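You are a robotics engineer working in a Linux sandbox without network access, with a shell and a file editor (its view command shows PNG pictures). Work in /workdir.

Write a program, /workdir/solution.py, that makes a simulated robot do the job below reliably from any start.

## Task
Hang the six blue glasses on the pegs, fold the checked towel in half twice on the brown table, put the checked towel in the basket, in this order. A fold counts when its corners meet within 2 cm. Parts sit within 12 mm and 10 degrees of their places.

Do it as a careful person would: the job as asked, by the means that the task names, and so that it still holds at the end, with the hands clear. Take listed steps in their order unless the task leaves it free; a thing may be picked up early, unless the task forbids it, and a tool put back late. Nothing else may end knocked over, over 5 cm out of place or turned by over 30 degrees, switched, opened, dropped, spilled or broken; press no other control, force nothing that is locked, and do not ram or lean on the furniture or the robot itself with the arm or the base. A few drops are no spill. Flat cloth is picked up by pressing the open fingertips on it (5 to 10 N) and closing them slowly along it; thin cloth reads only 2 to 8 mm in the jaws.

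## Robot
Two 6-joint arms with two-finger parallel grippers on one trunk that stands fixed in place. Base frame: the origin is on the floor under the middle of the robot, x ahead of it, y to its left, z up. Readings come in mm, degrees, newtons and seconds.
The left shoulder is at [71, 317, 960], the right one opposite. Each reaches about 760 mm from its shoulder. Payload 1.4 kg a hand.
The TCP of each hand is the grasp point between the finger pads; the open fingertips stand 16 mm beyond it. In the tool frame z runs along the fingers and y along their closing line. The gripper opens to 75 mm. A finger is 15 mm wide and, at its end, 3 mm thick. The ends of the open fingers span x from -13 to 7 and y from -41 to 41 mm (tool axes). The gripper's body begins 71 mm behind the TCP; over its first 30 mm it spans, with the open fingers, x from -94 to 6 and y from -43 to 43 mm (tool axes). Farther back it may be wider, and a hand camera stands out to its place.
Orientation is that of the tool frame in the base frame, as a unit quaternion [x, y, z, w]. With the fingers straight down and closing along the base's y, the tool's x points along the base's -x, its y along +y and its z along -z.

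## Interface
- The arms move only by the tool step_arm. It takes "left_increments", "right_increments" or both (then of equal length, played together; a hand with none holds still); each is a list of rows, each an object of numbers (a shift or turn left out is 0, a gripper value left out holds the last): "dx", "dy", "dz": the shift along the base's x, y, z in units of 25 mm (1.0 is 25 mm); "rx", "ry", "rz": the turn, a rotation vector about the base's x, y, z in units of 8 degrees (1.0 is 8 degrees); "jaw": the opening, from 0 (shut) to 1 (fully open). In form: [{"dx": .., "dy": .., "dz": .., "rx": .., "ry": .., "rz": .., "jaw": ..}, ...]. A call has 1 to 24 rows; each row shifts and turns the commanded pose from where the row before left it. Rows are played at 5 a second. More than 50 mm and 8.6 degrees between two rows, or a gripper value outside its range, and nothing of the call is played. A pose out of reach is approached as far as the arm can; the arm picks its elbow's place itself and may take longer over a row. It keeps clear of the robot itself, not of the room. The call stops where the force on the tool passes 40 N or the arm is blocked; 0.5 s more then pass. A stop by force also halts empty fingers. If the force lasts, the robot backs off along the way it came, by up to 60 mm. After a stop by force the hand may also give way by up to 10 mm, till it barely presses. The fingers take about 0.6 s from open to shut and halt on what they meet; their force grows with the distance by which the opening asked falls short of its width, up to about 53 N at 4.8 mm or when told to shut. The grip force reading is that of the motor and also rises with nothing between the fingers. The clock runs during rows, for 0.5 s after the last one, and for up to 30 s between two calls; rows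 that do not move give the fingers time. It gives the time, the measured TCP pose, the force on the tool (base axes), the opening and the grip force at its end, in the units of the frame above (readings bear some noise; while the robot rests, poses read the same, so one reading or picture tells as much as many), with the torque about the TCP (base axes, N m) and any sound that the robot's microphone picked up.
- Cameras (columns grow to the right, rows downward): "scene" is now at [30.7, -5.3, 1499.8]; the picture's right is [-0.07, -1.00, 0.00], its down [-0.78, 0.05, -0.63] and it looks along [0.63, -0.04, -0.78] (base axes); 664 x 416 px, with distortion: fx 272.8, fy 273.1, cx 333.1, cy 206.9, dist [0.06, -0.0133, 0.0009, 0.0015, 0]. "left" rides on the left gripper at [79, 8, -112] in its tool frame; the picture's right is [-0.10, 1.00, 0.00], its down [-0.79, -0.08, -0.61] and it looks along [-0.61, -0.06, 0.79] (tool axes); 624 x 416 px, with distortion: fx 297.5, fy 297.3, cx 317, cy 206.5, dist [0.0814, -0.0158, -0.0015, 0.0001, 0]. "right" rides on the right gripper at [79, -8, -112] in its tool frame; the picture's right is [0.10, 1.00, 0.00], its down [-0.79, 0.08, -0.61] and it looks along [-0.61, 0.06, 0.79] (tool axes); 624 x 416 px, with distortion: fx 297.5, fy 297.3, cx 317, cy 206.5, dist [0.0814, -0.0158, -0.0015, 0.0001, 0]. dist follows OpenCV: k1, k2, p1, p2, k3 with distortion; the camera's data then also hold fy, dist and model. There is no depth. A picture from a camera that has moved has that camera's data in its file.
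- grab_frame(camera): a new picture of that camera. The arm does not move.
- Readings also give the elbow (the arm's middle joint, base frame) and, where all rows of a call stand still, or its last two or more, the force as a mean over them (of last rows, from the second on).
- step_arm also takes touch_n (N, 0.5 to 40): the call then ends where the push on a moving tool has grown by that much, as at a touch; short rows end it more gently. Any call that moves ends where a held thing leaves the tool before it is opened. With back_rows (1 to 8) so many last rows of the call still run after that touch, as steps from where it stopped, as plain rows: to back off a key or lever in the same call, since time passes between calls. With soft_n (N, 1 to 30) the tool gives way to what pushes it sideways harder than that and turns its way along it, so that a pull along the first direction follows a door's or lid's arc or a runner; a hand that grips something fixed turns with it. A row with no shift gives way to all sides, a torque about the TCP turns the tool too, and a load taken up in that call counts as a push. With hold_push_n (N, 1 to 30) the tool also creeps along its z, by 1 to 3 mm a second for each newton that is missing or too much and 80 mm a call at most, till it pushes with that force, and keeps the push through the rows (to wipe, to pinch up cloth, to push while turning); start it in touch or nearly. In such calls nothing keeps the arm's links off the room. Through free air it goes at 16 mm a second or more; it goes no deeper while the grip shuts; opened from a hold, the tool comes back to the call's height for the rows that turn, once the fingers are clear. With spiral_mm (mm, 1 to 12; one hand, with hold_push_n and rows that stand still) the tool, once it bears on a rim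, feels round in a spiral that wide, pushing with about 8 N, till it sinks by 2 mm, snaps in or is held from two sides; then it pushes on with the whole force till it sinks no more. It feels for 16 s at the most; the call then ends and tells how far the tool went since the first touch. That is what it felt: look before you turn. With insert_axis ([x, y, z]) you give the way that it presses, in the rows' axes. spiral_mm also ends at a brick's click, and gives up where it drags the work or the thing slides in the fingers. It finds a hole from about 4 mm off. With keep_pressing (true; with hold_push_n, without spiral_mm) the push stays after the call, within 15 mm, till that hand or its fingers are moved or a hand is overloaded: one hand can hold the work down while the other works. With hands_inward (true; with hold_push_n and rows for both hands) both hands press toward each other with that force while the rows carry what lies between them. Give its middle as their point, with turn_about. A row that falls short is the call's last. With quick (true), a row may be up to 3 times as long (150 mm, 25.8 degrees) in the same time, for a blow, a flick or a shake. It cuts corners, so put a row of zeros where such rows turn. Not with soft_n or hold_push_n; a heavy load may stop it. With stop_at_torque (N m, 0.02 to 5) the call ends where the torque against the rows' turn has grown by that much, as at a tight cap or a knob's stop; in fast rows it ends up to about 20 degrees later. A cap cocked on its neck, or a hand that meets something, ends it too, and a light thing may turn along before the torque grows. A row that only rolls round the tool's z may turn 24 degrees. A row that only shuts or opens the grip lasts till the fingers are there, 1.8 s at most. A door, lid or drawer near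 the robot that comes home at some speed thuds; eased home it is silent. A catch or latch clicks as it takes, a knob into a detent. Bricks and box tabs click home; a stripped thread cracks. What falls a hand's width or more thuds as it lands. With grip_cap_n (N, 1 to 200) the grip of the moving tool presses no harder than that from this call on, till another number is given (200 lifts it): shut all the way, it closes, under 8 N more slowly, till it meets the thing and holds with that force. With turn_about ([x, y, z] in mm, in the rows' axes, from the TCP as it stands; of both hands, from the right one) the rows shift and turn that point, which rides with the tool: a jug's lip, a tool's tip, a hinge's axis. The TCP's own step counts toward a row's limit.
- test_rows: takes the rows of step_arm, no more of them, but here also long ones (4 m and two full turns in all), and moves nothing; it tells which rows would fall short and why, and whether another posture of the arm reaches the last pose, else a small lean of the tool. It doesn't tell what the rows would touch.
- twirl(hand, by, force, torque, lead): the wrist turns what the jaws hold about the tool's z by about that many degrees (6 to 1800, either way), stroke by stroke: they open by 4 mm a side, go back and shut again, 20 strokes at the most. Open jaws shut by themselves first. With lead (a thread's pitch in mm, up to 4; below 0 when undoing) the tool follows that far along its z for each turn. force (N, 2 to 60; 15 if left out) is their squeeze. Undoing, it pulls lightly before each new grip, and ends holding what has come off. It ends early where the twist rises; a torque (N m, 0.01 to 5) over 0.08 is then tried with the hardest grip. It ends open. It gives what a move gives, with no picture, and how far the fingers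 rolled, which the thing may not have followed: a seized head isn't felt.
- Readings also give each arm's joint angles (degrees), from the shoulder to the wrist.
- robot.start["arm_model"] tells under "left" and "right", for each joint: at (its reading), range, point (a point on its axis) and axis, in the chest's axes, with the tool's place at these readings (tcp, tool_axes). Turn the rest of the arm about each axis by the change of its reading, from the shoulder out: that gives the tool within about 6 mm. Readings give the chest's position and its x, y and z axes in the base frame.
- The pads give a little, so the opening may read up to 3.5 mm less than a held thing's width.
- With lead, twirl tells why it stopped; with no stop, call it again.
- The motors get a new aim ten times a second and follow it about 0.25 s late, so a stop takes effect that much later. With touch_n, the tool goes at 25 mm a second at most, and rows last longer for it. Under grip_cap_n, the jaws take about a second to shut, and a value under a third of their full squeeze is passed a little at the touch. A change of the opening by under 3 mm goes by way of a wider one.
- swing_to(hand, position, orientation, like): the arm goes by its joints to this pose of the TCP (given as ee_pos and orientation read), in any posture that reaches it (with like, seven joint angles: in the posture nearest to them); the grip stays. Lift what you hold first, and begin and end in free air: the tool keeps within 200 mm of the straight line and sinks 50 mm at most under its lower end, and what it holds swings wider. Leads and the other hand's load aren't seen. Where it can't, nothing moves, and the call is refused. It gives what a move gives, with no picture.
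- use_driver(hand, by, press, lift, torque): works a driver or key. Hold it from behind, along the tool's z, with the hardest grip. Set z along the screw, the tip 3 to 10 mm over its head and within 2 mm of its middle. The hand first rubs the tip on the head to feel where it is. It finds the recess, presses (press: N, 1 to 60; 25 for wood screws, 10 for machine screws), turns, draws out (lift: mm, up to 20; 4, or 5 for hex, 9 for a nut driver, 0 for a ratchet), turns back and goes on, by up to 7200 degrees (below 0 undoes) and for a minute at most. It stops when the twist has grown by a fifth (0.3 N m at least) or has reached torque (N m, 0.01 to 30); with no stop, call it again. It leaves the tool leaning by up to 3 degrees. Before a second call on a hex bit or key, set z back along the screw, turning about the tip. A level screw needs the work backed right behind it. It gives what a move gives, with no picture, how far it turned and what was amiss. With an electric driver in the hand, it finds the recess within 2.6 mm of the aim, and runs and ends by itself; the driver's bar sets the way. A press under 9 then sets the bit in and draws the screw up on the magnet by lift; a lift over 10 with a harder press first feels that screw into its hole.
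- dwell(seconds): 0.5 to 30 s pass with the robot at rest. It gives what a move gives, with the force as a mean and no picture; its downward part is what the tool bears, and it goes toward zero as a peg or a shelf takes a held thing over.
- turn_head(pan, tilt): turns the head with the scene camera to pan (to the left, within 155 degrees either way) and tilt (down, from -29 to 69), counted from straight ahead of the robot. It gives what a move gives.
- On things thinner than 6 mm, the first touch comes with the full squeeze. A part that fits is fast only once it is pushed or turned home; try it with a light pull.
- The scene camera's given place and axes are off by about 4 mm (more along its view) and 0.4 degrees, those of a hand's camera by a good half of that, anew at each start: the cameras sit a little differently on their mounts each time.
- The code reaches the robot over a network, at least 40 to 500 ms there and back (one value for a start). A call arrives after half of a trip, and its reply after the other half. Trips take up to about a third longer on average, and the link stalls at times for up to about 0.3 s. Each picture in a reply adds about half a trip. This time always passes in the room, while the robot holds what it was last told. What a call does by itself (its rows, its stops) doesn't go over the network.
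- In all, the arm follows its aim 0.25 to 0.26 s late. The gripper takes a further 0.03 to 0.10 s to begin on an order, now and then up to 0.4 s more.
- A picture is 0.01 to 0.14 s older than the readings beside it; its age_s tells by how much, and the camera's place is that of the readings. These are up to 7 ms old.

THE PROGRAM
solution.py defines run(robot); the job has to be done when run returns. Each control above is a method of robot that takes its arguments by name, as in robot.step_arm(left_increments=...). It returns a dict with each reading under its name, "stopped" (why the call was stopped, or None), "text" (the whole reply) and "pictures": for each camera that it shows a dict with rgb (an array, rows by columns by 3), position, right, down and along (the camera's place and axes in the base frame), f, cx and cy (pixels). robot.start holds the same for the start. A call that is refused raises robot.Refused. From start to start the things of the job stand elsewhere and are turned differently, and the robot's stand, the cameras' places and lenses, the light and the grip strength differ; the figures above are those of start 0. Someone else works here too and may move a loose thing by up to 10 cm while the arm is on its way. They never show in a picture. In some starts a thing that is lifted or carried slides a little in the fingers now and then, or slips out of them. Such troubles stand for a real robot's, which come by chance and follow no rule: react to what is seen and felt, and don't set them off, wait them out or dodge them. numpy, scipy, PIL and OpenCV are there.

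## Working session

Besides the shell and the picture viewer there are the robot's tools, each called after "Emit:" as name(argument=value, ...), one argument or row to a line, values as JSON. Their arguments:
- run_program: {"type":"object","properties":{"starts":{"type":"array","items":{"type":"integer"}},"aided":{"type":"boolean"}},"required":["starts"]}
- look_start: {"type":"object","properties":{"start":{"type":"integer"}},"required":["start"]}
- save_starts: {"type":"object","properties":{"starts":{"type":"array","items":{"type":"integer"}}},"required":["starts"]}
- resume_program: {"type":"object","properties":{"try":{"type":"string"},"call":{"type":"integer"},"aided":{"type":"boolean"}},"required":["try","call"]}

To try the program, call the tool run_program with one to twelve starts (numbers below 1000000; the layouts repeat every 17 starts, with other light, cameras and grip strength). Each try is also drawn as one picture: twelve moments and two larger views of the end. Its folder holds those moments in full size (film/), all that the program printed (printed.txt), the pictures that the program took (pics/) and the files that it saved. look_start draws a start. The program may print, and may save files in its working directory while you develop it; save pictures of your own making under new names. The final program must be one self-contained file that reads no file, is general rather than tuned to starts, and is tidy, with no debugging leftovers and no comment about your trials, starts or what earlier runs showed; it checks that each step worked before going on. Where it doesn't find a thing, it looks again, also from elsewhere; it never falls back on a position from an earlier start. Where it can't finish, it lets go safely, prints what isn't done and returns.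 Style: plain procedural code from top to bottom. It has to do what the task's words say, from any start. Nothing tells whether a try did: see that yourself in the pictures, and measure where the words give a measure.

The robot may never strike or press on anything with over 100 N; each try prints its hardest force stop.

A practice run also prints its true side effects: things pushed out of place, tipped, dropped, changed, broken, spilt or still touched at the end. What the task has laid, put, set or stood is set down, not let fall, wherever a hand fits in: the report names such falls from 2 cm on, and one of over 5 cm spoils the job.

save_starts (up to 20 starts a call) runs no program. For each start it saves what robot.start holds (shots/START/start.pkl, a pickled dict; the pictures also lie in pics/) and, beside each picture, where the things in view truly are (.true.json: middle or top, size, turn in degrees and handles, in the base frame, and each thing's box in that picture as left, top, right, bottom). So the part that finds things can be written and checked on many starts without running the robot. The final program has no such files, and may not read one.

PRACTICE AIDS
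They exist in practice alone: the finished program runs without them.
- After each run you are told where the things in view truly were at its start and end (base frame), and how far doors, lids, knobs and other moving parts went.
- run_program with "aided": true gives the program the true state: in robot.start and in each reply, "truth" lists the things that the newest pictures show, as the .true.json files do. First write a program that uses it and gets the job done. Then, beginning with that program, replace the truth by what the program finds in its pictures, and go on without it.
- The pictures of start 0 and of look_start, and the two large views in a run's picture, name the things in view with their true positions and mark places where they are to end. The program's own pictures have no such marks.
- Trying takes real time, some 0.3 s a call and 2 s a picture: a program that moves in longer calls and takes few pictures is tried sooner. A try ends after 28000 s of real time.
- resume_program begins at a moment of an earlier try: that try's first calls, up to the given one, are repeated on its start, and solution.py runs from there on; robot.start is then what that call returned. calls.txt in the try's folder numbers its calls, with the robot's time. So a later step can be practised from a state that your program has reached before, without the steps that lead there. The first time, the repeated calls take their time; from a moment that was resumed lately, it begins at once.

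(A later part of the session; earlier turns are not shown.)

```bash
cd /workdir/dev; ls; wc -l parts/*.py; cat parts/p1_arm.py
```

```text
an1.py
an2.py
base.py
build.py
cl.py
col.py
col2.py
e1.py
e2.py
e3.py
e4.py
e4_.py
e5.py
e6.py
f10.png
f3.png
f4.png
f5.png
fit1.pkl
fit1.py
fit2.py
fit3.py
fit4.py
fit5.py
gr.py
m1.png
m2.png
mont.py
off.py
ov.py
parts
poses.pkl
reach.py
show.py
show2.py
show3.py
sil.py
simbot.py
t_c.py
t_cal.py
t_cal2.py
t_cal3.py
t_f.py
t_gl.py
t_lane.py
t_lane2.py
t_play.py
t_play2.py
t_r.py
t_sp.py
t_top.py
t_tw.py
  341 parts/p1_arm.py
  304 parts/p2_cam.py
  308 parts/p3_glass.py
   90 parts/p4_towel_see.py
  259 parts/p5_towel_hold.py
   50 parts/z_dbg.py
 1352 total
"""Hang six glasses on their pegs, spread and fold the towel twice, lay it in the basket.

Lengths are in mm and angles in degrees, in the robot's base frame.
A pose is a pair (place of the fingertips, rotation matrix of the tool).
"""
import itertools
from types import SimpleNamespace

import cv2
import numpy as np
from scipy import ndimage as ndi
from scipy.optimize import minimize
from scipy.spatial.transform import Rotation

HANDS = ("left", "right")
TABLE = 750.0
UP = np.array([0.0, 0.0, 1.0])
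TIP = np.array([5.0, 0.0, 16.0])                            # fingertips in the tool frame
CAMERA = np.array([80.0, 0.0, -135.0])                      # a hand's camera, from the fingertips
FULL_JAW = 75.0
POSTURE = np.array([0.0, 30.0, 88.0, 38.0, 90.0, 0.0])      # usual joint angles at work
FRICTION = np.array([0.22, 1.0, 1.0, 0.98, 0.76, 0.85])     # how far each joint trails its aim
DROOP = np.array([0.0, -0.1, 0.2, 0.15, 0.1, 0.05])         # where it rests without friction
STIFFNESS = np.array([80.0, 80.0, 80.0, 10.0, 10.0, 10.0])  # N m per radian

bot = SimpleNamespace()


class Trouble(Exception):
    """A step cannot be finished."""


class Miss(Exception):
    """One attempt at a step went wrong; another may work."""


# ---------------------------------------------------------------- geometry

def unit(v):
    return np.asarray(v, float) / (np.linalg.norm(v) + 1e-12)


def dist(a, b):
    return float(np.linalg.norm(np.asarray(a, float) - b))


def at(xy, z):
    return np.array([xy[0], xy[1], z], float)


def heading(v):
    return float(np.degrees(np.arctan2(v[1], v[0])))


def toward(angle):
    return np.array([np.cos(np.radians(angle)), np.sin(np.radians(angle))])


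def wrap(angle, period=360.0):
    return (angle + period / 2) % period - period / 2


def turn(vector):
    """Rotation matrix of a rotation vector given in degrees."""
    return cv2.Rodrigues(np.radians(np.asarray(vector, float)))[0]


def turn_between(a, b):
    """Rotation vector, in degrees, that takes the axes a to the axes b."""
    return np.degrees(Rotation.from_matrix(b @ a.T).as_rotvec())


def tool(azimuth, tilt, roll=0.0):
    """Fingers that lean from straight down by tilt, toward azimuth."""
    return turn([0, 0, azimuth]) @ turn([0, 180 - tilt, 0]) @ turn([0, 0, roll])


# ---------------------------------------------------------------- kinematics

def read_arm_model(start, hand):
    model = start["arm_model"][hand]
    chest, axes = np.array(start["chest position"]), np.array(start["chest axes"]).T
    used = [i for i, (low, high) in enumerate(model["range"]) if high > low]
    tool_axes = Rotation.from_matrix(axes @ np.array(model["tool_axes"]).T).as_matrix()
    return SimpleNamespace(
        used=used, zero=np.array(model["at"])[used], range=np.array(model["range"])[used].T,
        points=np.array(model["point"])[used] @ axes.T + chest,
        axes=np.array([unit(axes @ model["axis"][i]) for i in used]),
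        tip=axes @ model["tcp"] + chest + tool_axes @ TIP, tool=tool_axes,
        side=np.zeros(6),       # which way each joint last turned, from -1 to 1
        errors=np.zeros(24))    # offset, gain and play of the joints, error of the camera's mount


def chain(hand, q):
    """Pose at the joint angles q, and a point and the axis of each joint."""
    arm = bot.arm[hand]
    R, shift, points, axes = np.eye(3), np.zeros(3), [], []
    for point, axis, angle in zip(arm.points, arm.axes, q - arm.zero):
        points.append(R @ point + shift)
        axes.append(R @ axis)
        step = turn(axis * angle)
        shift, R = shift + R @ (point - step @ point), R @ step
    return R @ arm.tip + shift, R @ arm.tool, np.array(points), np.array(axes)


def forward(hand, q):
    """Pose at the joint angles q, and the joints' Jacobian (per radian)."""
    tip, R, points, axes = chain(hand, q)
    return tip, R, np.c_[np.cross(axes, tip - points), axes].T


def arm_balls(hand, q):
    """Centres and radii of balls that cover an arm, its gripper's body and its camera."""
    tip, R, points, _ = chain(hand, q)
    spine = [*points[1:5], tip - 135 * R[:, 2]]
    balls = [(a + (b - a) * s, 52) for a, b in zip(spine, spine[1:]) for s in np.linspace(0, 1, 6)]
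    balls += [(tip + R @ offset, radius) for offset, radius in (
        ((-40, 25, -105), 42), ((-40, -25, -105), 42), ((-5, 0, -50), 28),
        ((40, 0, -150), 22), (CAMERA, 26))]
    return np.array([np.r_[centre, radius] for centre, radius in balls])


def true_joints(q, side, errors):
    """The angles at which the joints truly stand when they read q."""
    return q + errors[:6] + errors[6:12] * (q - POSTURE) / 50 - errors[12:18] * side


def read_joints(angles, side, errors):
    """What the joints read when they truly stand at these angles."""
    return POSTURE + (angles - true_joints(POSTURE, side, errors)) / (1 + errors[6:12] / 50)


def bearing(hand, p):
    return heading(np.asarray(p)[:2] - bot.arm[hand].points[0, :2])


def inverse(hand, pose, q=None, margin=4.0):
    """True joint angles for a pose, and by how much they fall short of it."""
    arm = bot.arm[hand]
    if q is None:
        q = np.r_[bearing(hand, pose[0]) * arm.axes[0, 2], POSTURE[1:]]
    low, high = true_joints(arm.range + [[margin], [-margin]], 0, arm.errors)
    low[2] = 24.0
    weight = np.array([1, 1, 1, 150, 150, 150.0])
    for _ in range(40):
        p, R, J = forward(hand, q)
        miss = weight * np.r_[pose[0] - p, np.radians(turn_between(R, pose[1]))]
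        if np.linalg.norm(miss) < 0.1:
            break
        J = J * weight[:, None]
        step = np.degrees(np.linalg.solve(J.T @ J + 50 * np.eye(6), J.T @ miss))
        stuck = ((q <= low) & (step < 0)) | ((q >= high) & (step > 0))
        if stuck.any():
            J[:, stuck] = 0
            step = np.degrees(np.linalg.solve(J.T @ J + 50 * np.eye(6), J.T @ miss))
        if np.abs(step).max() < 0.005:
            break
        q = np.clip(q + step * min(1.0, 20 / np.abs(step).max()), low, high)
    return q, float(np.linalg.norm(miss))


def reaches(hand, pose, margin=6.0):
    camera = pose[0] + pose[1] @ CAMERA
    return dist(camera[:2], bot.arm[hand].points[0, :2]) > 78 and inverse(hand, pose, margin=margin)[1] < 1


def leaned(hand, p, R):
    """The pose at p with the axes R, leaned outward or inward no more than the arm needs."""
    across = np.cross(at(toward(bearing(hand, p)), 0), UP)
    poses = [(np.asarray(p, float), turn(across * lean) @ R) for lean in
             [*range(0, 80, 5), -8, -16, -24, -32]]
    return next((pose for pose in poses if reaches(hand, pose)), poses[9])


def clearance(poses):
    """The gap between the two arms at these poses."""
    a, b = (arm_balls(hand, inverse(hand, poses[hand])[0]) for hand in HANDS)
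    return (np.linalg.norm(a[:, None, :3] - b[:, :3], axis=2) - a[:, 3:] - b[:, 3]).min()


def joints(hand):
    return np.array(bot.now[hand + "_joint angles"], float)[bot.arm[hand].used]


def angles(hand):
    return true_joints(joints(hand), bot.arm[hand].side, bot.arm[hand].errors)


def where(hand):
    """The true pose of a hand."""
    return forward(hand, angles(hand))[:2]


def width(hand):
    return bot.now[hand + "_width"]


# ---------------------------------------------------------------- motion

def connect(robot):
    bot.robot, bot.now = robot, robot.start
    bot.arm = {hand: read_arm_model(robot.start, hand) for hand in HANDS}
    bot.head_error = np.zeros(6)
    bot.balance = {}
    for hand in HANDS:
        restart_aim(hand, joints(hand), False)


def restart_aim(hand, sent, unsure):
    """Take the place where a hand stands as its aim; sent is what its motors were last told."""
    arm = bot.arm[hand]
    arm.sent, arm.unsure, arm.goal = sent, unsure, angles(hand)
    arm.aim, arm.push = where(hand), np.zeros(3)


def send(targets, jaws=None, **options):
    """Play joint targets, one a row, as the shifts and turns that step_arm takes."""
    count = max(len(qs) for qs in targets.values())
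    for first in range(0, count, 24):
        rows = {}
        for hand, qs in targets.items():
            arm = bot.arm[hand]
            poses = [forward(hand, q)[:2] for q in [arm.sent] + qs[first:first + 24]]
            arm.sent = qs[first:first + 24][-1]
            rows[hand + "_increments"] = []
            for i, ((p0, R0), (p1, R1)) in enumerate(zip(poses, poses[1:])):
                change = np.r_[(p1 - R1 @ TIP - p0 + R0 @ TIP) / 25, turn_between(R0, R1) / 8]
                row = dict(zip(("dx", "dy", "dz", "rx", "ry", "rz"), change.tolist()))
                if jaws and hand in jaws:
                    row["jaw"] = float(np.broadcast_to(jaws[hand], count)[first + i]) / FULL_JAW
                rows[hand + "_increments"].append(row)
        bot.now = bot.robot.step_arm(**rows, **options)
        dbg_call(targets)  #DBG
        if bot.now["stopped"] or "out of reach" in bot.now["text"]:
            for hand in targets:
                restart_aim(hand, joints(hand), True)
            raise Miss(bot.now["stopped"] or "an arm fell short of its pose")


def spring(hand, q, force):
    """How far the aim of the soft joints must lie beyond q to press with this force."""
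    return np.degrees(forward(hand, q)[2][:3].T @ force / 1000 / STIFFNESS)


def fit_rows(targets, jaws):
    """Put rows between those that shift or turn more than a row may."""
    count = len(next(iter(targets.values())))
    parts = np.ones(count, int)
    for hand, qs in targets.items():
        poses = [forward(hand, q)[:2] for q in [bot.arm[hand].sent] + qs]
        for i, ((p0, R0), (p1, R1)) in enumerate(zip(poses, poses[1:])):
            size = max(dist(p0, p1) / 45, np.linalg.norm(turn_between(R0, R1)) / 8.2)
            parts[i] = max(parts[i], int(size) + 1)
    for hand, qs in targets.items():
        before = [bot.arm[hand].sent] + qs
        targets[hand] = [a + (b - a) * (k + 1) / n
                         for a, b, n in zip(before, qs, parts) for k in range(n)]
    return targets, {hand: np.repeat(np.broadcast_to(jaw, count), parts)
                     for hand, jaw in (jaws or {}).items()}


def follow(paths, jaws=None, push=None, **options):
    """Lead the hands along lists of poses, with the joints' friction made up for."""
    targets = {}
    for hand, path in paths.items():
        arm = bot.arm[hand]
        force = np.zeros(3) if push is None else np.asarray(push[hand], float)
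        targets[hand] = []
        for i, pose in enumerate(path):
            q, short = inverse(hand, pose, arm.goal)
            if short > 5: dbg("SHORT", hand, pose[0], short, q)  #DBG
            arm.side = np.clip(arm.side + (q - arm.goal) / 0.3, -1, 1)
            share = min(1.0, (i + 1) / min(3, len(path)))
            sent = (read_joints(q, arm.side, arm.errors) + FRICTION * arm.side - DROOP
                    + spring(hand, q, arm.push + (force - arm.push) * share))
            targets[hand].append(np.clip(sent, arm.range[0] + 2.5, arm.range[1] - 2.5))
            arm.goal = q
        arm.aim, arm.push = path[-1], force
    send(*fit_rows(targets, jaws), **options)


def blend(a, b, share):
    return a[0] + (b[0] - a[0]) * share, turn(turn_between(a[1], b[1]) * share) @ a[1]


def travel(routes, step=35.0, jaws=None, rest=0, **options):
    """Move the hands together in straight legs through poses; step is the mm a row."""
    paths = {hand: [] for hand in routes}
    for leg in range(len(next(iter(routes.values())))):
        ends = {hand: (paths[hand][-1] if leg else bot.arm[hand].aim, route[leg])
                for hand, route in routes.items()}
        count = int(max(max(dist(a[0], b[0]) / step,
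                            np.linalg.norm(turn_between(a[1], b[1])) / 6.5)
                        for a, b in ends.values())) + 1
        for hand, (a, b) in ends.items():
            paths[hand] += [blend(a, b, (i + 1) / count) for i in range(count)]
    follow({hand: path + path[-1:] * rest for hand, path in paths.items()}, jaws, **options)


def go(hand, *route, jaw=None, **options):
    travel({hand: route}, jaws=None if jaw is None else {hand: jaw}, **options)


def raised(pose, by):
    return pose[0] + UP * by, pose[1]


def settle(hands, within=2.5, tries=2):
    """Nudge the joints that keep the hands off their aim."""
    for _ in range(tries):
        targets = {}
        for hand in hands:
            arm = bot.arm[hand]
            p, R, J = forward(hand, angles(hand))
            if dist(p, arm.aim[0]) < within and np.linalg.norm(turn_between(R, arm.aim[1])) < within:
                continue
            miss, held = arm.goal - angles(hand), arm.sent + DROOP - joints(hand)
            onward = miss * arm.side > 0.5 * np.abs(miss)
            effect = np.radians(np.abs(miss)) * np.maximum(np.linalg.norm(J[:3], axis=0), 80)
            off = effect > np.where(onward, 0.8, 1.4)
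            arm.side = np.where(off, np.sign(miss), arm.side)
            lead = np.where(onward, held, 0.8 * FRICTION * arm.side)
            sent = read_joints(arm.goal, arm.side, arm.errors) + lead - DROOP
            targets[hand] = [np.where(off, sent, arm.sent)] * 3
        if not targets:
            return
        send(*fit_rows(targets, None))


def set_jaws(jaws, rows=3):
    """Move the fingers evenly to these openings while the arms keep their aim and push."""
    steps = {hand: np.r_[np.clip(np.linspace(width(hand), jaw, rows + 1)[1:], 0, FULL_JAW), jaw]
             for hand, jaw in jaws.items()}
    # Rows that stand quite still would each wait for the fingers, so the wrist rolls a little.
    rolls = [np.r_[0, 0, 0, 0, 0, 0.3 * ((rows - row) % 2 if row < rows else 0)] for row in range(1, rows + 2)]
    send({hand: [bot.arm[hand].sent + roll for roll in rolls] for hand in jaws}, steps)


def lag(hand):
    """How far a hand stands from its aim."""
    return where(hand)[0] - bot.arm[hand].aim[0]
```

```bash
cd /workdir/dev; cat parts/p2_cam.py parts/p4_towel_see.py parts/z_dbg.py; cat e6.py build.py off.py
```

```text
# ---------------------------------------------------------------- cameras

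TABLE_HUE = np.array([0.41, -0.43])     # log(red / green), log(blue / green) of the lit table


def look(camera):
    """A new picture, with the joint readings it was taken at."""
    view = dict(bot.robot.grab_frame(camera=camera)["pictures"][camera], name=camera)
    view["read"] = (np.array(view["position"], float),
                    Rotation.from_matrix([view["right"], view["down"], view["along"]]).as_matrix())
    view["joints"] = {hand: joints(hand) for hand in HANDS}
    view["sides"] = {hand: bot.arm[hand].side for hand in HANDS}
    view["widths"] = {hand: width(hand) for hand in HANDS}
    add_colours(view)
    return correct(view)


def add_colours(view):
    """Log colour ratios u and v, balanced so that the table has its known hue."""
    rgb = cv2.GaussianBlur(view["rgb"].astype(np.float32), (0, 0), 0.8)
    log = np.log(rgb + 8)
    hue = np.dstack([log[..., 0] - log[..., 1], log[..., 2] - log[..., 1]])
    bright = rgb[::3, ::3, 0] > 60
    samples, mode = hue[::3, ::3][bright], TABLE_HUE
    for radius in (0.25, 0.15, 0.08, 0.06):
        near = np.linalg.norm(samples - mode, axis=1) < radius
        if near.sum() > 100:
            mode = np.median(samples[near], axis=0)
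    level = np.median(rgb[::3, ::3, 0][bright][near]) if near.sum() > 100 else 140.0
    if near.sum() > 2500 or view["name"] not in bot.balance:
        bot.balance[view["name"]] = mode, level
    mode, level = bot.balance[view["name"]]
    hue += (TABLE_HUE - mode).astype(np.float32)
    view.update(u=hue[..., 0], v=hue[..., 1], light=rgb / level)


def corrected(view, errors):
    """Place and axes of a camera, given the errors of its arm and of its mount."""
    place, axes = view["read"]
    place, axes = place + errors[-6:-3] @ axes, turn(errors[-3:]) @ axes
    if view["name"] in HANDS:
        hand = view["name"]
        q, side = view["joints"][hand], view["sides"][hand]
        (p0, R0, _), (p1, R1, _) = forward(hand, q), forward(hand, true_joints(q, side, errors))
        place, axes = p1 + R1 @ R0.T @ (place - p0), axes @ R0 @ R1.T
    return place, axes


def correct(view):
    arm = bot.arm.get(view["name"])
    view["place"], view["axes"] = corrected(view, arm.errors if arm else bot.head_error)
    return view


def project(view, points):
    """Pixels of points; those far outside the view get a pixel outside the picture."""
    X = (np.asarray(points, float) - view["place"]) @ view["axes"].T
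    depth = np.maximum(X[..., 2], 1e-6)
    x, y = X[..., 0] / depth, X[..., 1] / depth
    outside = np.hypot(x, y) > 1.8
    x, y = np.where(outside, -1.8, x), np.where(outside, -1.8, y)
    k1, k2, p1, p2, k3 = view["dist"]
    r2 = np.minimum(x * x + y * y, 3.3)
    gain = 1 + r2 * (k1 + r2 * (k2 + r2 * k3))
    return np.stack([view["f"] * (x * gain + 2 * p1 * x * y + p2 * (r2 + 2 * x * x)) + view["cx"],
                     view["fy"] * (y * gain + 2 * p2 * x * y + p1 * (r2 + 2 * y * y)) + view["cy"]], -1)


def sight_lines(view, pixels):
    """Directions of pixels in the camera's own axes, scaled to a depth of 1."""
    if not len(pixels):
        return np.zeros((0, 3))
    K = np.array([[view["f"], 0, view["cx"]], [0, view["fy"], view["cy"]], [0, 0, 1.0]])
    flat = cv2.undistortPoints(np.asarray(pixels, float).reshape(-1, 1, 2), K,
                               np.array(view["dist"], float))[:, 0]
    return np.c_[flat, np.ones(len(flat))]


def on_level(place, axes, lines, z):
    rays = lines @ axes
    return place + rays * ((z - place[2]) / np.minimum(rays[:, 2], -1e-3))[:, None]


def robot_mask(view):
    """The pixels that the robot itself may cover."""
    mask = np.zeros(view["u"].shape, np.uint8)
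    for hand in HANDS:
        q = true_joints(view["joints"][hand], view["sides"][hand], bot.arm[hand].errors)
        tip, R, _ = forward(hand, q)
        half = view["widths"][hand] / 2
        parts = [[(x, side * (half + y), z) for xs, ys, z in (((-14, 4), (-2, 5), 2), ((-30, 8), (-2, 36), -78))
                  for x in xs for y in ys] for side in (-1, 1)]
        parts.append(list(itertools.product((-60, 8), (-62, 62), (-95, -72))))
        for part in parts:
            pixels = project(view, tip + np.array(part) @ R.T)
            if pixels.min() > -150:
                cv2.fillConvexPoly(mask, cv2.convexHull(pixels.astype(np.int32)), 1)
        for ball in arm_balls(hand, q) if hand != view["name"] else []:
            reach, pixel = dist(ball[:3], view["place"]), project(view, ball[:3])
            depth = (ball[:3] - view["place"]) @ view["axes"][2]
            if depth > 0.5 * reach:
                cv2.circle(mask, pixel.astype(int).tolist(), int(view["f"] * ball[3] * reach / depth ** 2), 1, -1)
    return mask > 0


def plan_grid(centre, half, cell):
    """Points of a square map seen from above; its rows run along x and its columns along y."""
    steps = np.arange(-half, half + cell / 2, cell)
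    return np.dstack(np.meshgrid(centre[0] + steps, centre[1] + steps, indexing="ij"))


def from_above(view, layer, grid, z=TABLE, outside=0.0):
    """A layer of a picture, resampled on a map at the height z."""
    pixels = project(view, np.dstack([grid, np.full(grid.shape[:2], z)])).astype(np.float32)
    return cv2.remap(layer.astype(np.float32), pixels[..., 0], pixels[..., 1], cv2.INTER_LINEAR,
                     borderValue=outside)


def disc(radius):
    return cv2.getStructuringElement(cv2.MORPH_ELLIPSE, (2 * int(radius) + 1,) * 2)


def grown(mask, cells):
    return cv2.dilate(mask.astype(np.uint8), disc(cells)) > 0


def shrunk(mask, cells):
    return cv2.erode(mask.astype(np.uint8), disc(cells)) > 0


def biggest(mask, weight=None):
    labels, count = ndi.label(mask)
    sizes = ndi.sum(mask if weight is None else weight, labels, np.arange(1, count + 1))
    return labels == 1 + np.argmax(sizes) if count else mask


def map_point(grid, cell_index):
    return grid[0, 0] + np.asarray(cell_index, float) * (grid[1, 1] - grid[0, 0])


# ---------------------------------------------------------------- calibration

def table_spots(view):
    """Sight lines to the light spots of the table cloth."""
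    grid = plan_grid((600, 50), 640, 2.0)
    plain = np.hypot(view["u"] - 0.39, 0.7 * (view["v"] + 0.44)) < 0.11
    plain = ndi.binary_erosion(ndi.binary_closing(plain, iterations=2), iterations=3)
    known = (from_above(view, plain, grid) > 0.99).astype(np.float32)
    shade = from_above(view, np.log(view["light"][..., :2].sum(2) + 0.05), grid) * known
    fine, coarse = (cv2.GaussianBlur(shade, (0, 0), s) / (cv2.GaussianBlur(known, (0, 0), s) + 1e-3)
                    for s in (2.2, 8))
    spots = (fine - coarse) * known
    peaks = (spots == ndi.maximum_filter(spots, 13)) & (spots > 0.035)
    peaks &= ndi.distance_transform_edt(known) > 5
    found = []
    for i, j in np.argwhere(peaks[6:-6, 6:-6]):
        patch = np.maximum(spots[i:i + 13, j:j + 13] - 0.5 * spots[i + 6, j + 6], 0)
        point = at(map_point(grid, np.array(ndi.center_of_mass(patch)) + (i, j)), TABLE)
        if unit(view["place"] - point)[2] > 0.3:
            found.append(point)
    return sight_lines(view, project(view, found) if found else [])


def pair_spots(place, axes, lines, marks, within):
    """Pairs (spot of a hand's picture, spot of the scene picture) that lie in the same direction."""
    rays, wanted = lines @ axes, marks - place
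    cosine = (rays / np.linalg.norm(rays, axis=1)[:, None]) @ (
        wanted / np.linalg.norm(wanted, axis=1)[:, None]).T
    angle = np.degrees(np.arccos(np.minimum(cosine.max(1), 1)))
    return np.flatnonzero(angle < within), cosine.argmax(1)[angle < within], angle


def first_offsets(hand, views, marks):
    """Joint offsets that give the twist of the tool at which most spots agree."""
    frames = [forward(hand, view["joints"][hand]) for view in views]

    def agreement(twist):
        total = 0.0
        for view, (tip, R, _) in zip(views, frames):
            spin = turn(R @ twist)
            angle = pair_spots(tip + spin @ (view["read"][0] - tip), view["read"][1] @ spin.T,
                               view["spots"], marks, 0)[2]
            total += np.exp(-(angle / 1.8) ** 2).sum()
        return total - 0.01 * np.dot(twist, twist)

    twist = max(itertools.product(np.arange(-7.5, 8, 1.5), repeat=3), key=agreement)
    J = np.vstack([J / [[8], [8], [8], [0.02], [0.02], [0.02]] for _, _, J in frames])
    wanted = np.concatenate([np.r_[0, 0, 0, R @ twist / 0.02] for _, R, _ in frames])
    return np.linalg.lstsq(J, wanted, rcond=None)[0]


def slopes(function, x, step=0.02):
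    """Value of a function and its Jacobian."""
    value = function(x)
    return value, np.array([(function(x + dx) - value) / step for dx in step * np.eye(len(x))]).T


def calibrate(scene, views):
    """Find the errors of both arms and of the cameras from spots that two cameras both see."""
    for view in [scene] + views:
        if "spots" not in view:
            view["spots"] = table_spots(view)
    views = [view for view in views if len(view["spots"]) > 1]
    marks = on_level(*scene["read"], scene["spots"], TABLE)
    spread = np.r_[1, 3, 3, 3, 2, 2, [0.8] * 6, 0.15, 0.1, 0.1, 0.3, 0.3, 0.3, [1.5] * 3, [0.2] * 3]
    usual = np.r_[np.zeros(12), 0.1, 0, 0, 0.2, 0.3, 0.1, np.zeros(6)]
    spread, usual = np.r_[spread, spread, 3, 3, 5, [0.35] * 3], np.r_[usual, usual, np.zeros(6)]
    x = usual.copy()
    for k, hand in enumerate(HANDS):
        own = [view for view in views if view["name"] == hand]
        if len(own) < 3 or len(marks) < 6:
            return False
        x[24 * k:24 * k + 6] = first_offsets(hand, own, marks)

    for within in (3.5, 3.0, 2.5, 2.0, 2.0, 1.6, 1.6):
        normal, pull = np.diag(spread ** -2.0), (usual - x) / spread ** 2
        left_over = {hand: [] for hand in HANDS}
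        marks = on_level(*corrected(scene, x[48:]), scene["spots"], TABLE)
        for view in views:
            hand = view["name"]
            used = np.r_[24 * HANDS.index(hand) + np.arange(24), 48:54]
            own, other, _ = pair_spots(*corrected(view, x[used[:24]]), view["spots"], marks, within)

            def misses(errors):
                place, axes = corrected(view, errors[:24])
                X = (on_level(*corrected(scene, errors[24:]), scene["spots"][other], TABLE) - place) @ axes.T
                q = view["joints"][hand]
                tip = forward(hand, true_joints(q, 0, errors))[0] - forward(hand, q)[0]
                return np.r_[(X - view["spots"][own] * X[:, 2:])[:, :2].ravel(), tip / 10]

            miss, J = slopes(misses, x[used])
            slack = J[:, :6] * 0.15
            weight = np.linalg.inv(np.diag(4 + miss ** 2) + slack @ slack.T)
            normal[np.ix_(used, used)] += J.T @ weight @ J
            pull[used] -= J.T @ weight @ miss
            left_over[hand] += list(np.abs(miss[:-3]))
        x += np.linalg.solve(normal, pull)
    dbg("calib", [(len(m) // 2, round(float(np.median(m)), 2)) for m in left_over.values()], sum(len(v["spots"]) for v in views), len(marks), "\n", x[:24], "\n", x[24:48], x[48:])  #DBG
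    for k, hand in enumerate(HANDS):
        bot.arm[hand].errors = x[24 * k:24 * k + 24]
        bot.arm[hand].goal, bot.arm[hand].aim = angles(hand), where(hand)
    bot.head_error = x[48:]
    return all(len(miss) >= 36 and np.median(miss) < 2.0 for miss in left_over.values())


def ready_pose(hand):
    """Where a hand waits, clear of the table and of the scene camera's view."""
    side = 1 if hand == "left" else -1
    return np.array([250.0, 430.0 * side, 1000.0]), tool(30 * side, 25)


def swing_home(hand):
    """Go to the waiting place by the joints, which also makes the motors' aim known again."""
    arm = bot.arm[hand]
    q = read_joints(inverse(hand, ready_pose(hand))[0], 0, arm.errors)
    tip, R, _ = forward(hand, q)
    like = np.zeros(7)
    like[arm.used] = q
    try:
        bot.now = bot.robot.swing_to(hand=hand, position=(tip - R @ TIP).tolist(), like=like.tolist(),
                                     orientation=Rotation.from_matrix(R).as_quat().tolist())
    except bot.robot.Refused:
        dbg("swing refused")  #DBG
        return
    restart_aim(hand, q, bool(bot.now["stopped"]))
    dbg("swing"); dbg_call([hand])  #DBG


def park(hands=HANDS):
    """Rise, and take the hands back to their waiting places."""
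    routes = {}
    for hand in hands:
        p, R = bot.arm[hand].aim
        if dist(p, ready_pose(hand)[0]) > 8 or bot.arm[hand].unsure:
            routes[hand] = [leaned(hand, at(p, max(p[2], 890)), R), ready_pose(hand)]
    try:
        if routes:
            travel(routes, step=44, rest=1)
    except Miss:
        pass
    for hand in hands:
        if bot.arm[hand].unsure:
            swing_home(hand)


def survey():
    """Look at the table from many postures, and calibrate the arms and the cameras with it."""
    travel({hand: [ready_pose(hand)] for hand in HANDS}, step=44)
    bot.now = bot.robot.turn_head(pan=6, tilt=52)
    bot.first_scene, bot.views = look("scene"), []
    stops = [(400, 430, 950, 12, 0, 0), (450, 330, 910, 22, 12, 15), (390, 200, 950, 14, -12, -18),
             (470, 60, 920, 30, 10, 20), (380, -20, 905, 16, 25, -5), (420, 120, 905, 24, -10, 0),
             (500, 400, 930, 40, 0, -15), (400, 300, 905, 6, 14, 12)]
    for again in (0, 1):
        for x, y, z, tilt, yaw, roll in stops:
            places = {"left": np.array([x + 30 * again, y, z]),
                      "right": np.array([x + 30 * again, y - 370, z])}
            travel({hand: [(p, tool(bearing(hand, p) + yaw, tilt + 6 * again + 10 * (p[1] > 0 and hand == "right"), roll))]
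                    for hand, p in places.items()}, step=44, rest=2)
            bot.views += [look(hand) for hand in HANDS]
        if calibrate(bot.first_scene, bot.views):
            return
    raise Trouble("the cameras do not agree on where the table is")


# ---------------------------------------------------------------- seeing the towel

SIDE = 300.0    # of the open towel


def towel_map(view, centre, half, cell, z=TABLE + 2):
    """The towel seen from above: its grid, its mask and the cells where it cannot be told."""
    grid = plan_grid(centre, half, cell)
    u, v = view["u"], view["v"]
    hidden = from_above(view, robot_mask(view), grid, z, outside=1.0) > 0.01
    other = (v - u > 0.25) & (v > 0.05)
    cloth = np.maximum.reduce([(v + 0.22) * 2, 0.58 - (u - v), u - 0.6])
    cloth = (from_above(view, np.where(other, -0.3, np.clip(cloth, -0.3, 0.3)), grid, z, -1.0) > 0) & ~hidden
    red = (from_above(view, (u > 0.24) & ((v > -0.19) | (u > 0.55)) & (u + v > 0.1), grid, z) > 0.5) & ~hidden
    pale = (from_above(view, (u < 0.12) & (u - v < 0.5) & ~other, grid, z) > 0.5) & ~hidden
    red &= ~grown(shrunk(red, 24 / cell), 32 / cell)
    checks = grown(red & grown(pale, 16 / cell), 48 / cell)
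    blocked = (grid[..., 0] < bot.edge + 2) | (grid[..., 1] > bot.lane[1]) | (grid[..., 1] < bot.lane[0])
    cloth = shrunk(grown(cloth & checks & ~blocked, 3 / cell), 3 / cell)
    cloth = grown(shrunk(ndi.binary_fill_holes(cloth), 2 / cell), 2 / cell)
    return SimpleNamespace(grid=grid, cell=cell, mask=biggest(cloth, red), unknown=hidden | blocked)


def outline(towel):
    """The towel's outline in steps of 1 mm, and where it is truly seen."""
    contours = cv2.findContours(towel.mask.astype(np.uint8), cv2.RETR_EXTERNAL, cv2.CHAIN_APPROX_NONE)[0]
    if not contours or len(contours[0]) * towel.cell < 80:
        return np.zeros((0, 2)), np.zeros(0, bool)
    cells = contours[0][:, 0, ::-1]
    doubtful = grown(np.pad(towel.unknown[1:-1, 1:-1], 1, constant_values=True), 4 / towel.cell)
    line = ndi.gaussian_filter1d(map_point(towel.grid, cells), 1.5 / towel.cell, axis=0, mode="wrap")
    along = np.r_[0, np.cumsum(np.linalg.norm(np.diff(line, axis=0), axis=1))]
    steps = np.arange(along[-1])
    return (np.array([np.interp(steps, along, column) for column in line.T]).T,
            np.interp(steps, along, doubtful[tuple(cells.T)]) == 0)


def fit_line(points):
    """A point and the direction of the line through points, and how far they stray from it."""
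    middle = points.mean(0)
    _, spread, axes = np.linalg.svd(points - middle, full_matrices=False)
    return middle, axes[0] * np.sign(axes[0] @ (points[-1] - points[0])), spread[1] / len(points) ** 0.5


def tips(towel, span=40):
    """The pointed places of the towel's outline."""
    line, seen = outline(towel)
    if len(line) < 3 * span:
        return []
    before, after = np.roll(line, span // 2, 0) - line, np.roll(line, -span // 2, 0) - line
    turning = np.sign(cv2.contourArea(line.astype(np.float32), True))
    opening = (turning * (np.arctan2(*before.T[::-1]) - np.arctan2(*after.T[::-1]))) % (2 * np.pi)
    found = []
    for i in np.flatnonzero((opening == ndi.minimum_filter1d(opening, span, mode="wrap")) & (opening < 2.6)):
        if not seen.take(range(i - span * 3 // 4, i + span * 3 // 4), mode="wrap").all():
            continue
        (a, da, stray_a), (b, db, stray_b) = (
            fit_line(line.take(i + way * np.arange(7, span), 0, mode="wrap")) for way in (-1, 1))
        angle = np.degrees(np.arccos(np.clip(da @ db, -1, 1)))
        tip = SimpleNamespace(at=line[i], inward=unit(unit(a - line[i]) + unit(b - line[i])), angle=angle,
                              edges=(da, db), stray=max(stray_a, stray_b), blunt=20.0)
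        if 25 < angle < 150:
            meeting = a + da * np.linalg.solve(np.c_[da, -db], b - a)[0]
            tip.blunt = dist(meeting, line[i])
            if tip.blunt < 8:
                tip.at = meeting
        found.append(tip)
    return found


def find_lane(view):
    """The table's near edge, and the free room between the things on either side of the towel."""
    grid = plan_grid((500, 50), 450, 3.0)
    u, v = view["u"], view["v"]
    known = from_above(view, robot_mask(view), grid, outside=1.0) < 0.01
    lit = (np.hypot(u - 0.4, v + 0.44) < 0.12) & (view["light"][..., 0] > 0.72)
    lit = from_above(view, lit, grid) > 0.5
    share = (lit & known)[:, 50:250].sum(1) / np.maximum(known[:, 50:250].sum(1), 40)
    bot.edge = grid[np.argmax(ndi.minimum_filter1d(share, 15, origin=-7) > 0.2), 0, 0]
    bot.near = max(bot.edge + 30, 320.0)
    bot.lane = (-1000.0, 1000.0)
    towel = towel_map(view, (500, 50), 450, 3.0)
    things = (v > -0.24) | ((u < 0.24) & (view["light"][..., 1] > 0.55))
    things = grown(shrunk((from_above(view, things, grid) > 0.5) & known & ~grown(towel.mask, 7), 3), 3)
    band = (grid[:, 0, 0] > bot.near - 10) & (grid[:, 0, 0] < bot.near + SIDE + 10)
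    free = biggest(things[band].sum(0) < 3)
    bot.lane = (grid[0, free, 1].min() + 4, grid[0, free, 1].max() - 4)
    dbg("lane", bot.edge, bot.near, bot.lane)  #DBG

# ---- development only
import time, pickle
np.set_printoptions(precision=1, suppress=True, linewidth=200)
DBG=SimpleNamespace(log=[],t0=time.time(),calls=0,file=None,truth={},echo=False,pics=0)
def dbg(*a):
    s=' '.join(str(np.round(x,2) if isinstance(x,float) else x) for x in a)
    if DBG.echo: print(s)
    if DBG.file: DBG.file.write(s+'\n'); DBG.file.flush()
def dbg_call(targets):
    r=bot.now
    extra=[l[:110] for l in r['text'].split('\n') if 'reach' in l or 'sound' in l or 'heard' in l or 'thud' in l or 'clear' in l]
    s=f"   [{DBG.calls}] t={r['clock']} real={time.time()-DBG.t0:.0f} {r['stopped'] or ''} {' '.join(extra)}"
    for h in targets:
        p,R=where(h); a=bot.arm[h]
        s+=f" {h[0]}:{p} off{p-a.aim[0]} rot{turn_between(a.aim[1],R)} held{a.sent+DROOP-joints(h)} F{r[h+'_contact_force']} w{r[h+'_width']}/{r[h+'_finger_force']}"
    dbg(s)
def truth(name): return DBG.truth.get(name)
def dbg_save(name,img): cv2.imwrite(f'dbg_{DBG.calls:03d}_{name}.png',img)
class Proxy:
    def __init__(s,r):
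        s.r=r; s.start=r.start; s.Refused=r.Refused; s.keep('start',{},r.start)
    def keep(s,name,kw,r):
        gl=[t for t in r.get('truth') or [] if t['name']=='blue glass']
        for t in r.get('truth') or []: DBG.truth[t['name']]=t
        if gl: DBG.truth['glasses']=gl
        rec={k:v for k,v in r.items() if k not in('pictures','text')}
        rec['pictures']={c:dict(p,rgb=cv2.imencode('.png',p['rgb'])[1]) for c,p in (r.get('pictures') or {}).items()}
        cal={h:(a.errors.copy(),a.side.copy(),a.sent.copy(),a.goal.copy()) for h,a in bot.arm.items()} if hasattr(bot,'arm') else None
        DBG.log.append(dict(call=DBG.calls,name=name,kw=kw,r=rec,cal=cal,head=getattr(bot,'head_error',None)))
    def __getattr__(s,name):
        def f(**kw):
            r=getattr(s.r,name)(**kw); DBG.calls+=1; s.keep(name,kw,r)
            if name=='grab_frame':
                t=[t for t in r.get('truth') or [] if t['name']=='checked towel']
                dbg(f"   [{DBG.calls}] look {kw['camera']}",*([np.array(t[0]['own_corners']).astype(int).tolist(),t[0]['lies_open'],t[0]['top_z']] if t else []))
            return r
        return f
def dbg_mark(name,**extra):
    keep={k:v for k,v in vars(bot).items() if k not in('robot','views','first_scene')}
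    pickle.dump((DBG.calls,keep,DBG.truth,extra),open(f'mark_{name}.pkl','wb')); dbg('MARK',name,'call',DBG.calls)
def dbg_resume(robot,run,name):
    DBG.calls,keep,DBG.truth,extra=pickle.load(open(f'/workdir/runs/{run}/mark_{name}.pkl','rb'))
    vars(bot).update(keep); bot.robot=robot; return extra
_run=run
def run(robot):
    DBG.file=open('log.txt','w'); DBG.t0=time.time()
    try: _run(Proxy(robot))
    finally:
        dbg('END real',time.time()-DBG.t0); pickle.dump(DBG.log,open('log.pkl','wb'))

def run(robot):
    connect(robot); bot.dice=np.random.default_rng(int(robot.start['pictures']['scene']['f']*10))
    survey(); park()
    try:
        hang_glasses(); print('glasses done')
    except Trouble as t: print(t)
    park(); find_lane(look('scene')); dbg_mark('glasses')
    try:
        spread_towel(4); print('open'); dbg_mark('open')
    except Trouble as t:
        print(t, lies_open(see_towel())); dbg_mark('end')
import sys,glob,re
def source(extra=None,final=False):
    files=sorted(glob.glob('/workdir/dev/parts/p*.py'))
    if extra: files=[f for f in files if 'p9' not in f]+[extra]
    s=''.join(open(f).read() for f in files)
    if final: return ''.join(l for l in s.splitlines(True) if '#DBG' not in l)
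    if not re.search(r'^def run\(',s,re.M): s+='\ndef run(robot): pass\n'
    return s+open('/workdir/dev/parts/z_dbg.py').read()
if __name__=='__main__':
    a=sys.argv[1:] 
    s=source(final=True) if a==['final'] else source(a[0] if a else None)
    compile(s,'solution.py','exec'); open('/workdir/solution.py','w').write(s)
"""offline: load the current code and the logs"""
import build,sys,pickle,glob,os
from mont import mont
exec(compile(build.source(),'sol','exec'))
DBG.echo=True
class Fake:
    def __init__(s,start): s.start=start
    def grab_frame(s,camera): return dict(pictures={camera:s.pic})
def fake_look(now,cam,pic):
    bot.now=now; bot.robot.pic=pic; return look(cam)
def load(run,cal=True):
    """list of (call, view, truth)"""
    L=pickle.load(open(f'/workdir/runs/{run}/log.pkl','rb'))
    st=L[0]['r']
    if 'arm_model' not in st: st=pickle.load(open('/workdir/shots/3/start.pkl','rb'))
    connect(Fake(st)); now=st; out=[]
    for e in L:
        if 'clock' in e['r']: now=e['r']
        if e['name']=='grab_frame':
            if e['cal']:
                for h in HANDS: bot.arm[h].errors,bot.arm[h].side=e['cal'][h][:2]
                bot.head_error=e['head']
            for cam,p in e['r']['pictures'].items():
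                v=fake_look(now,cam,dict(p,rgb=cv2.imdecode(p['rgb'],1))); v['call']=e['call']; v['truth']={t['name']:t for t in e['r'].get('truth') or []}; v['all']=e['r'].get('truth') or []; v['now']=now
                out.append(v)
    return out
def bgr(v): return cv2.cvtColor(v['rgb'],cv2.COLOR_RGB2BGR).copy()
```

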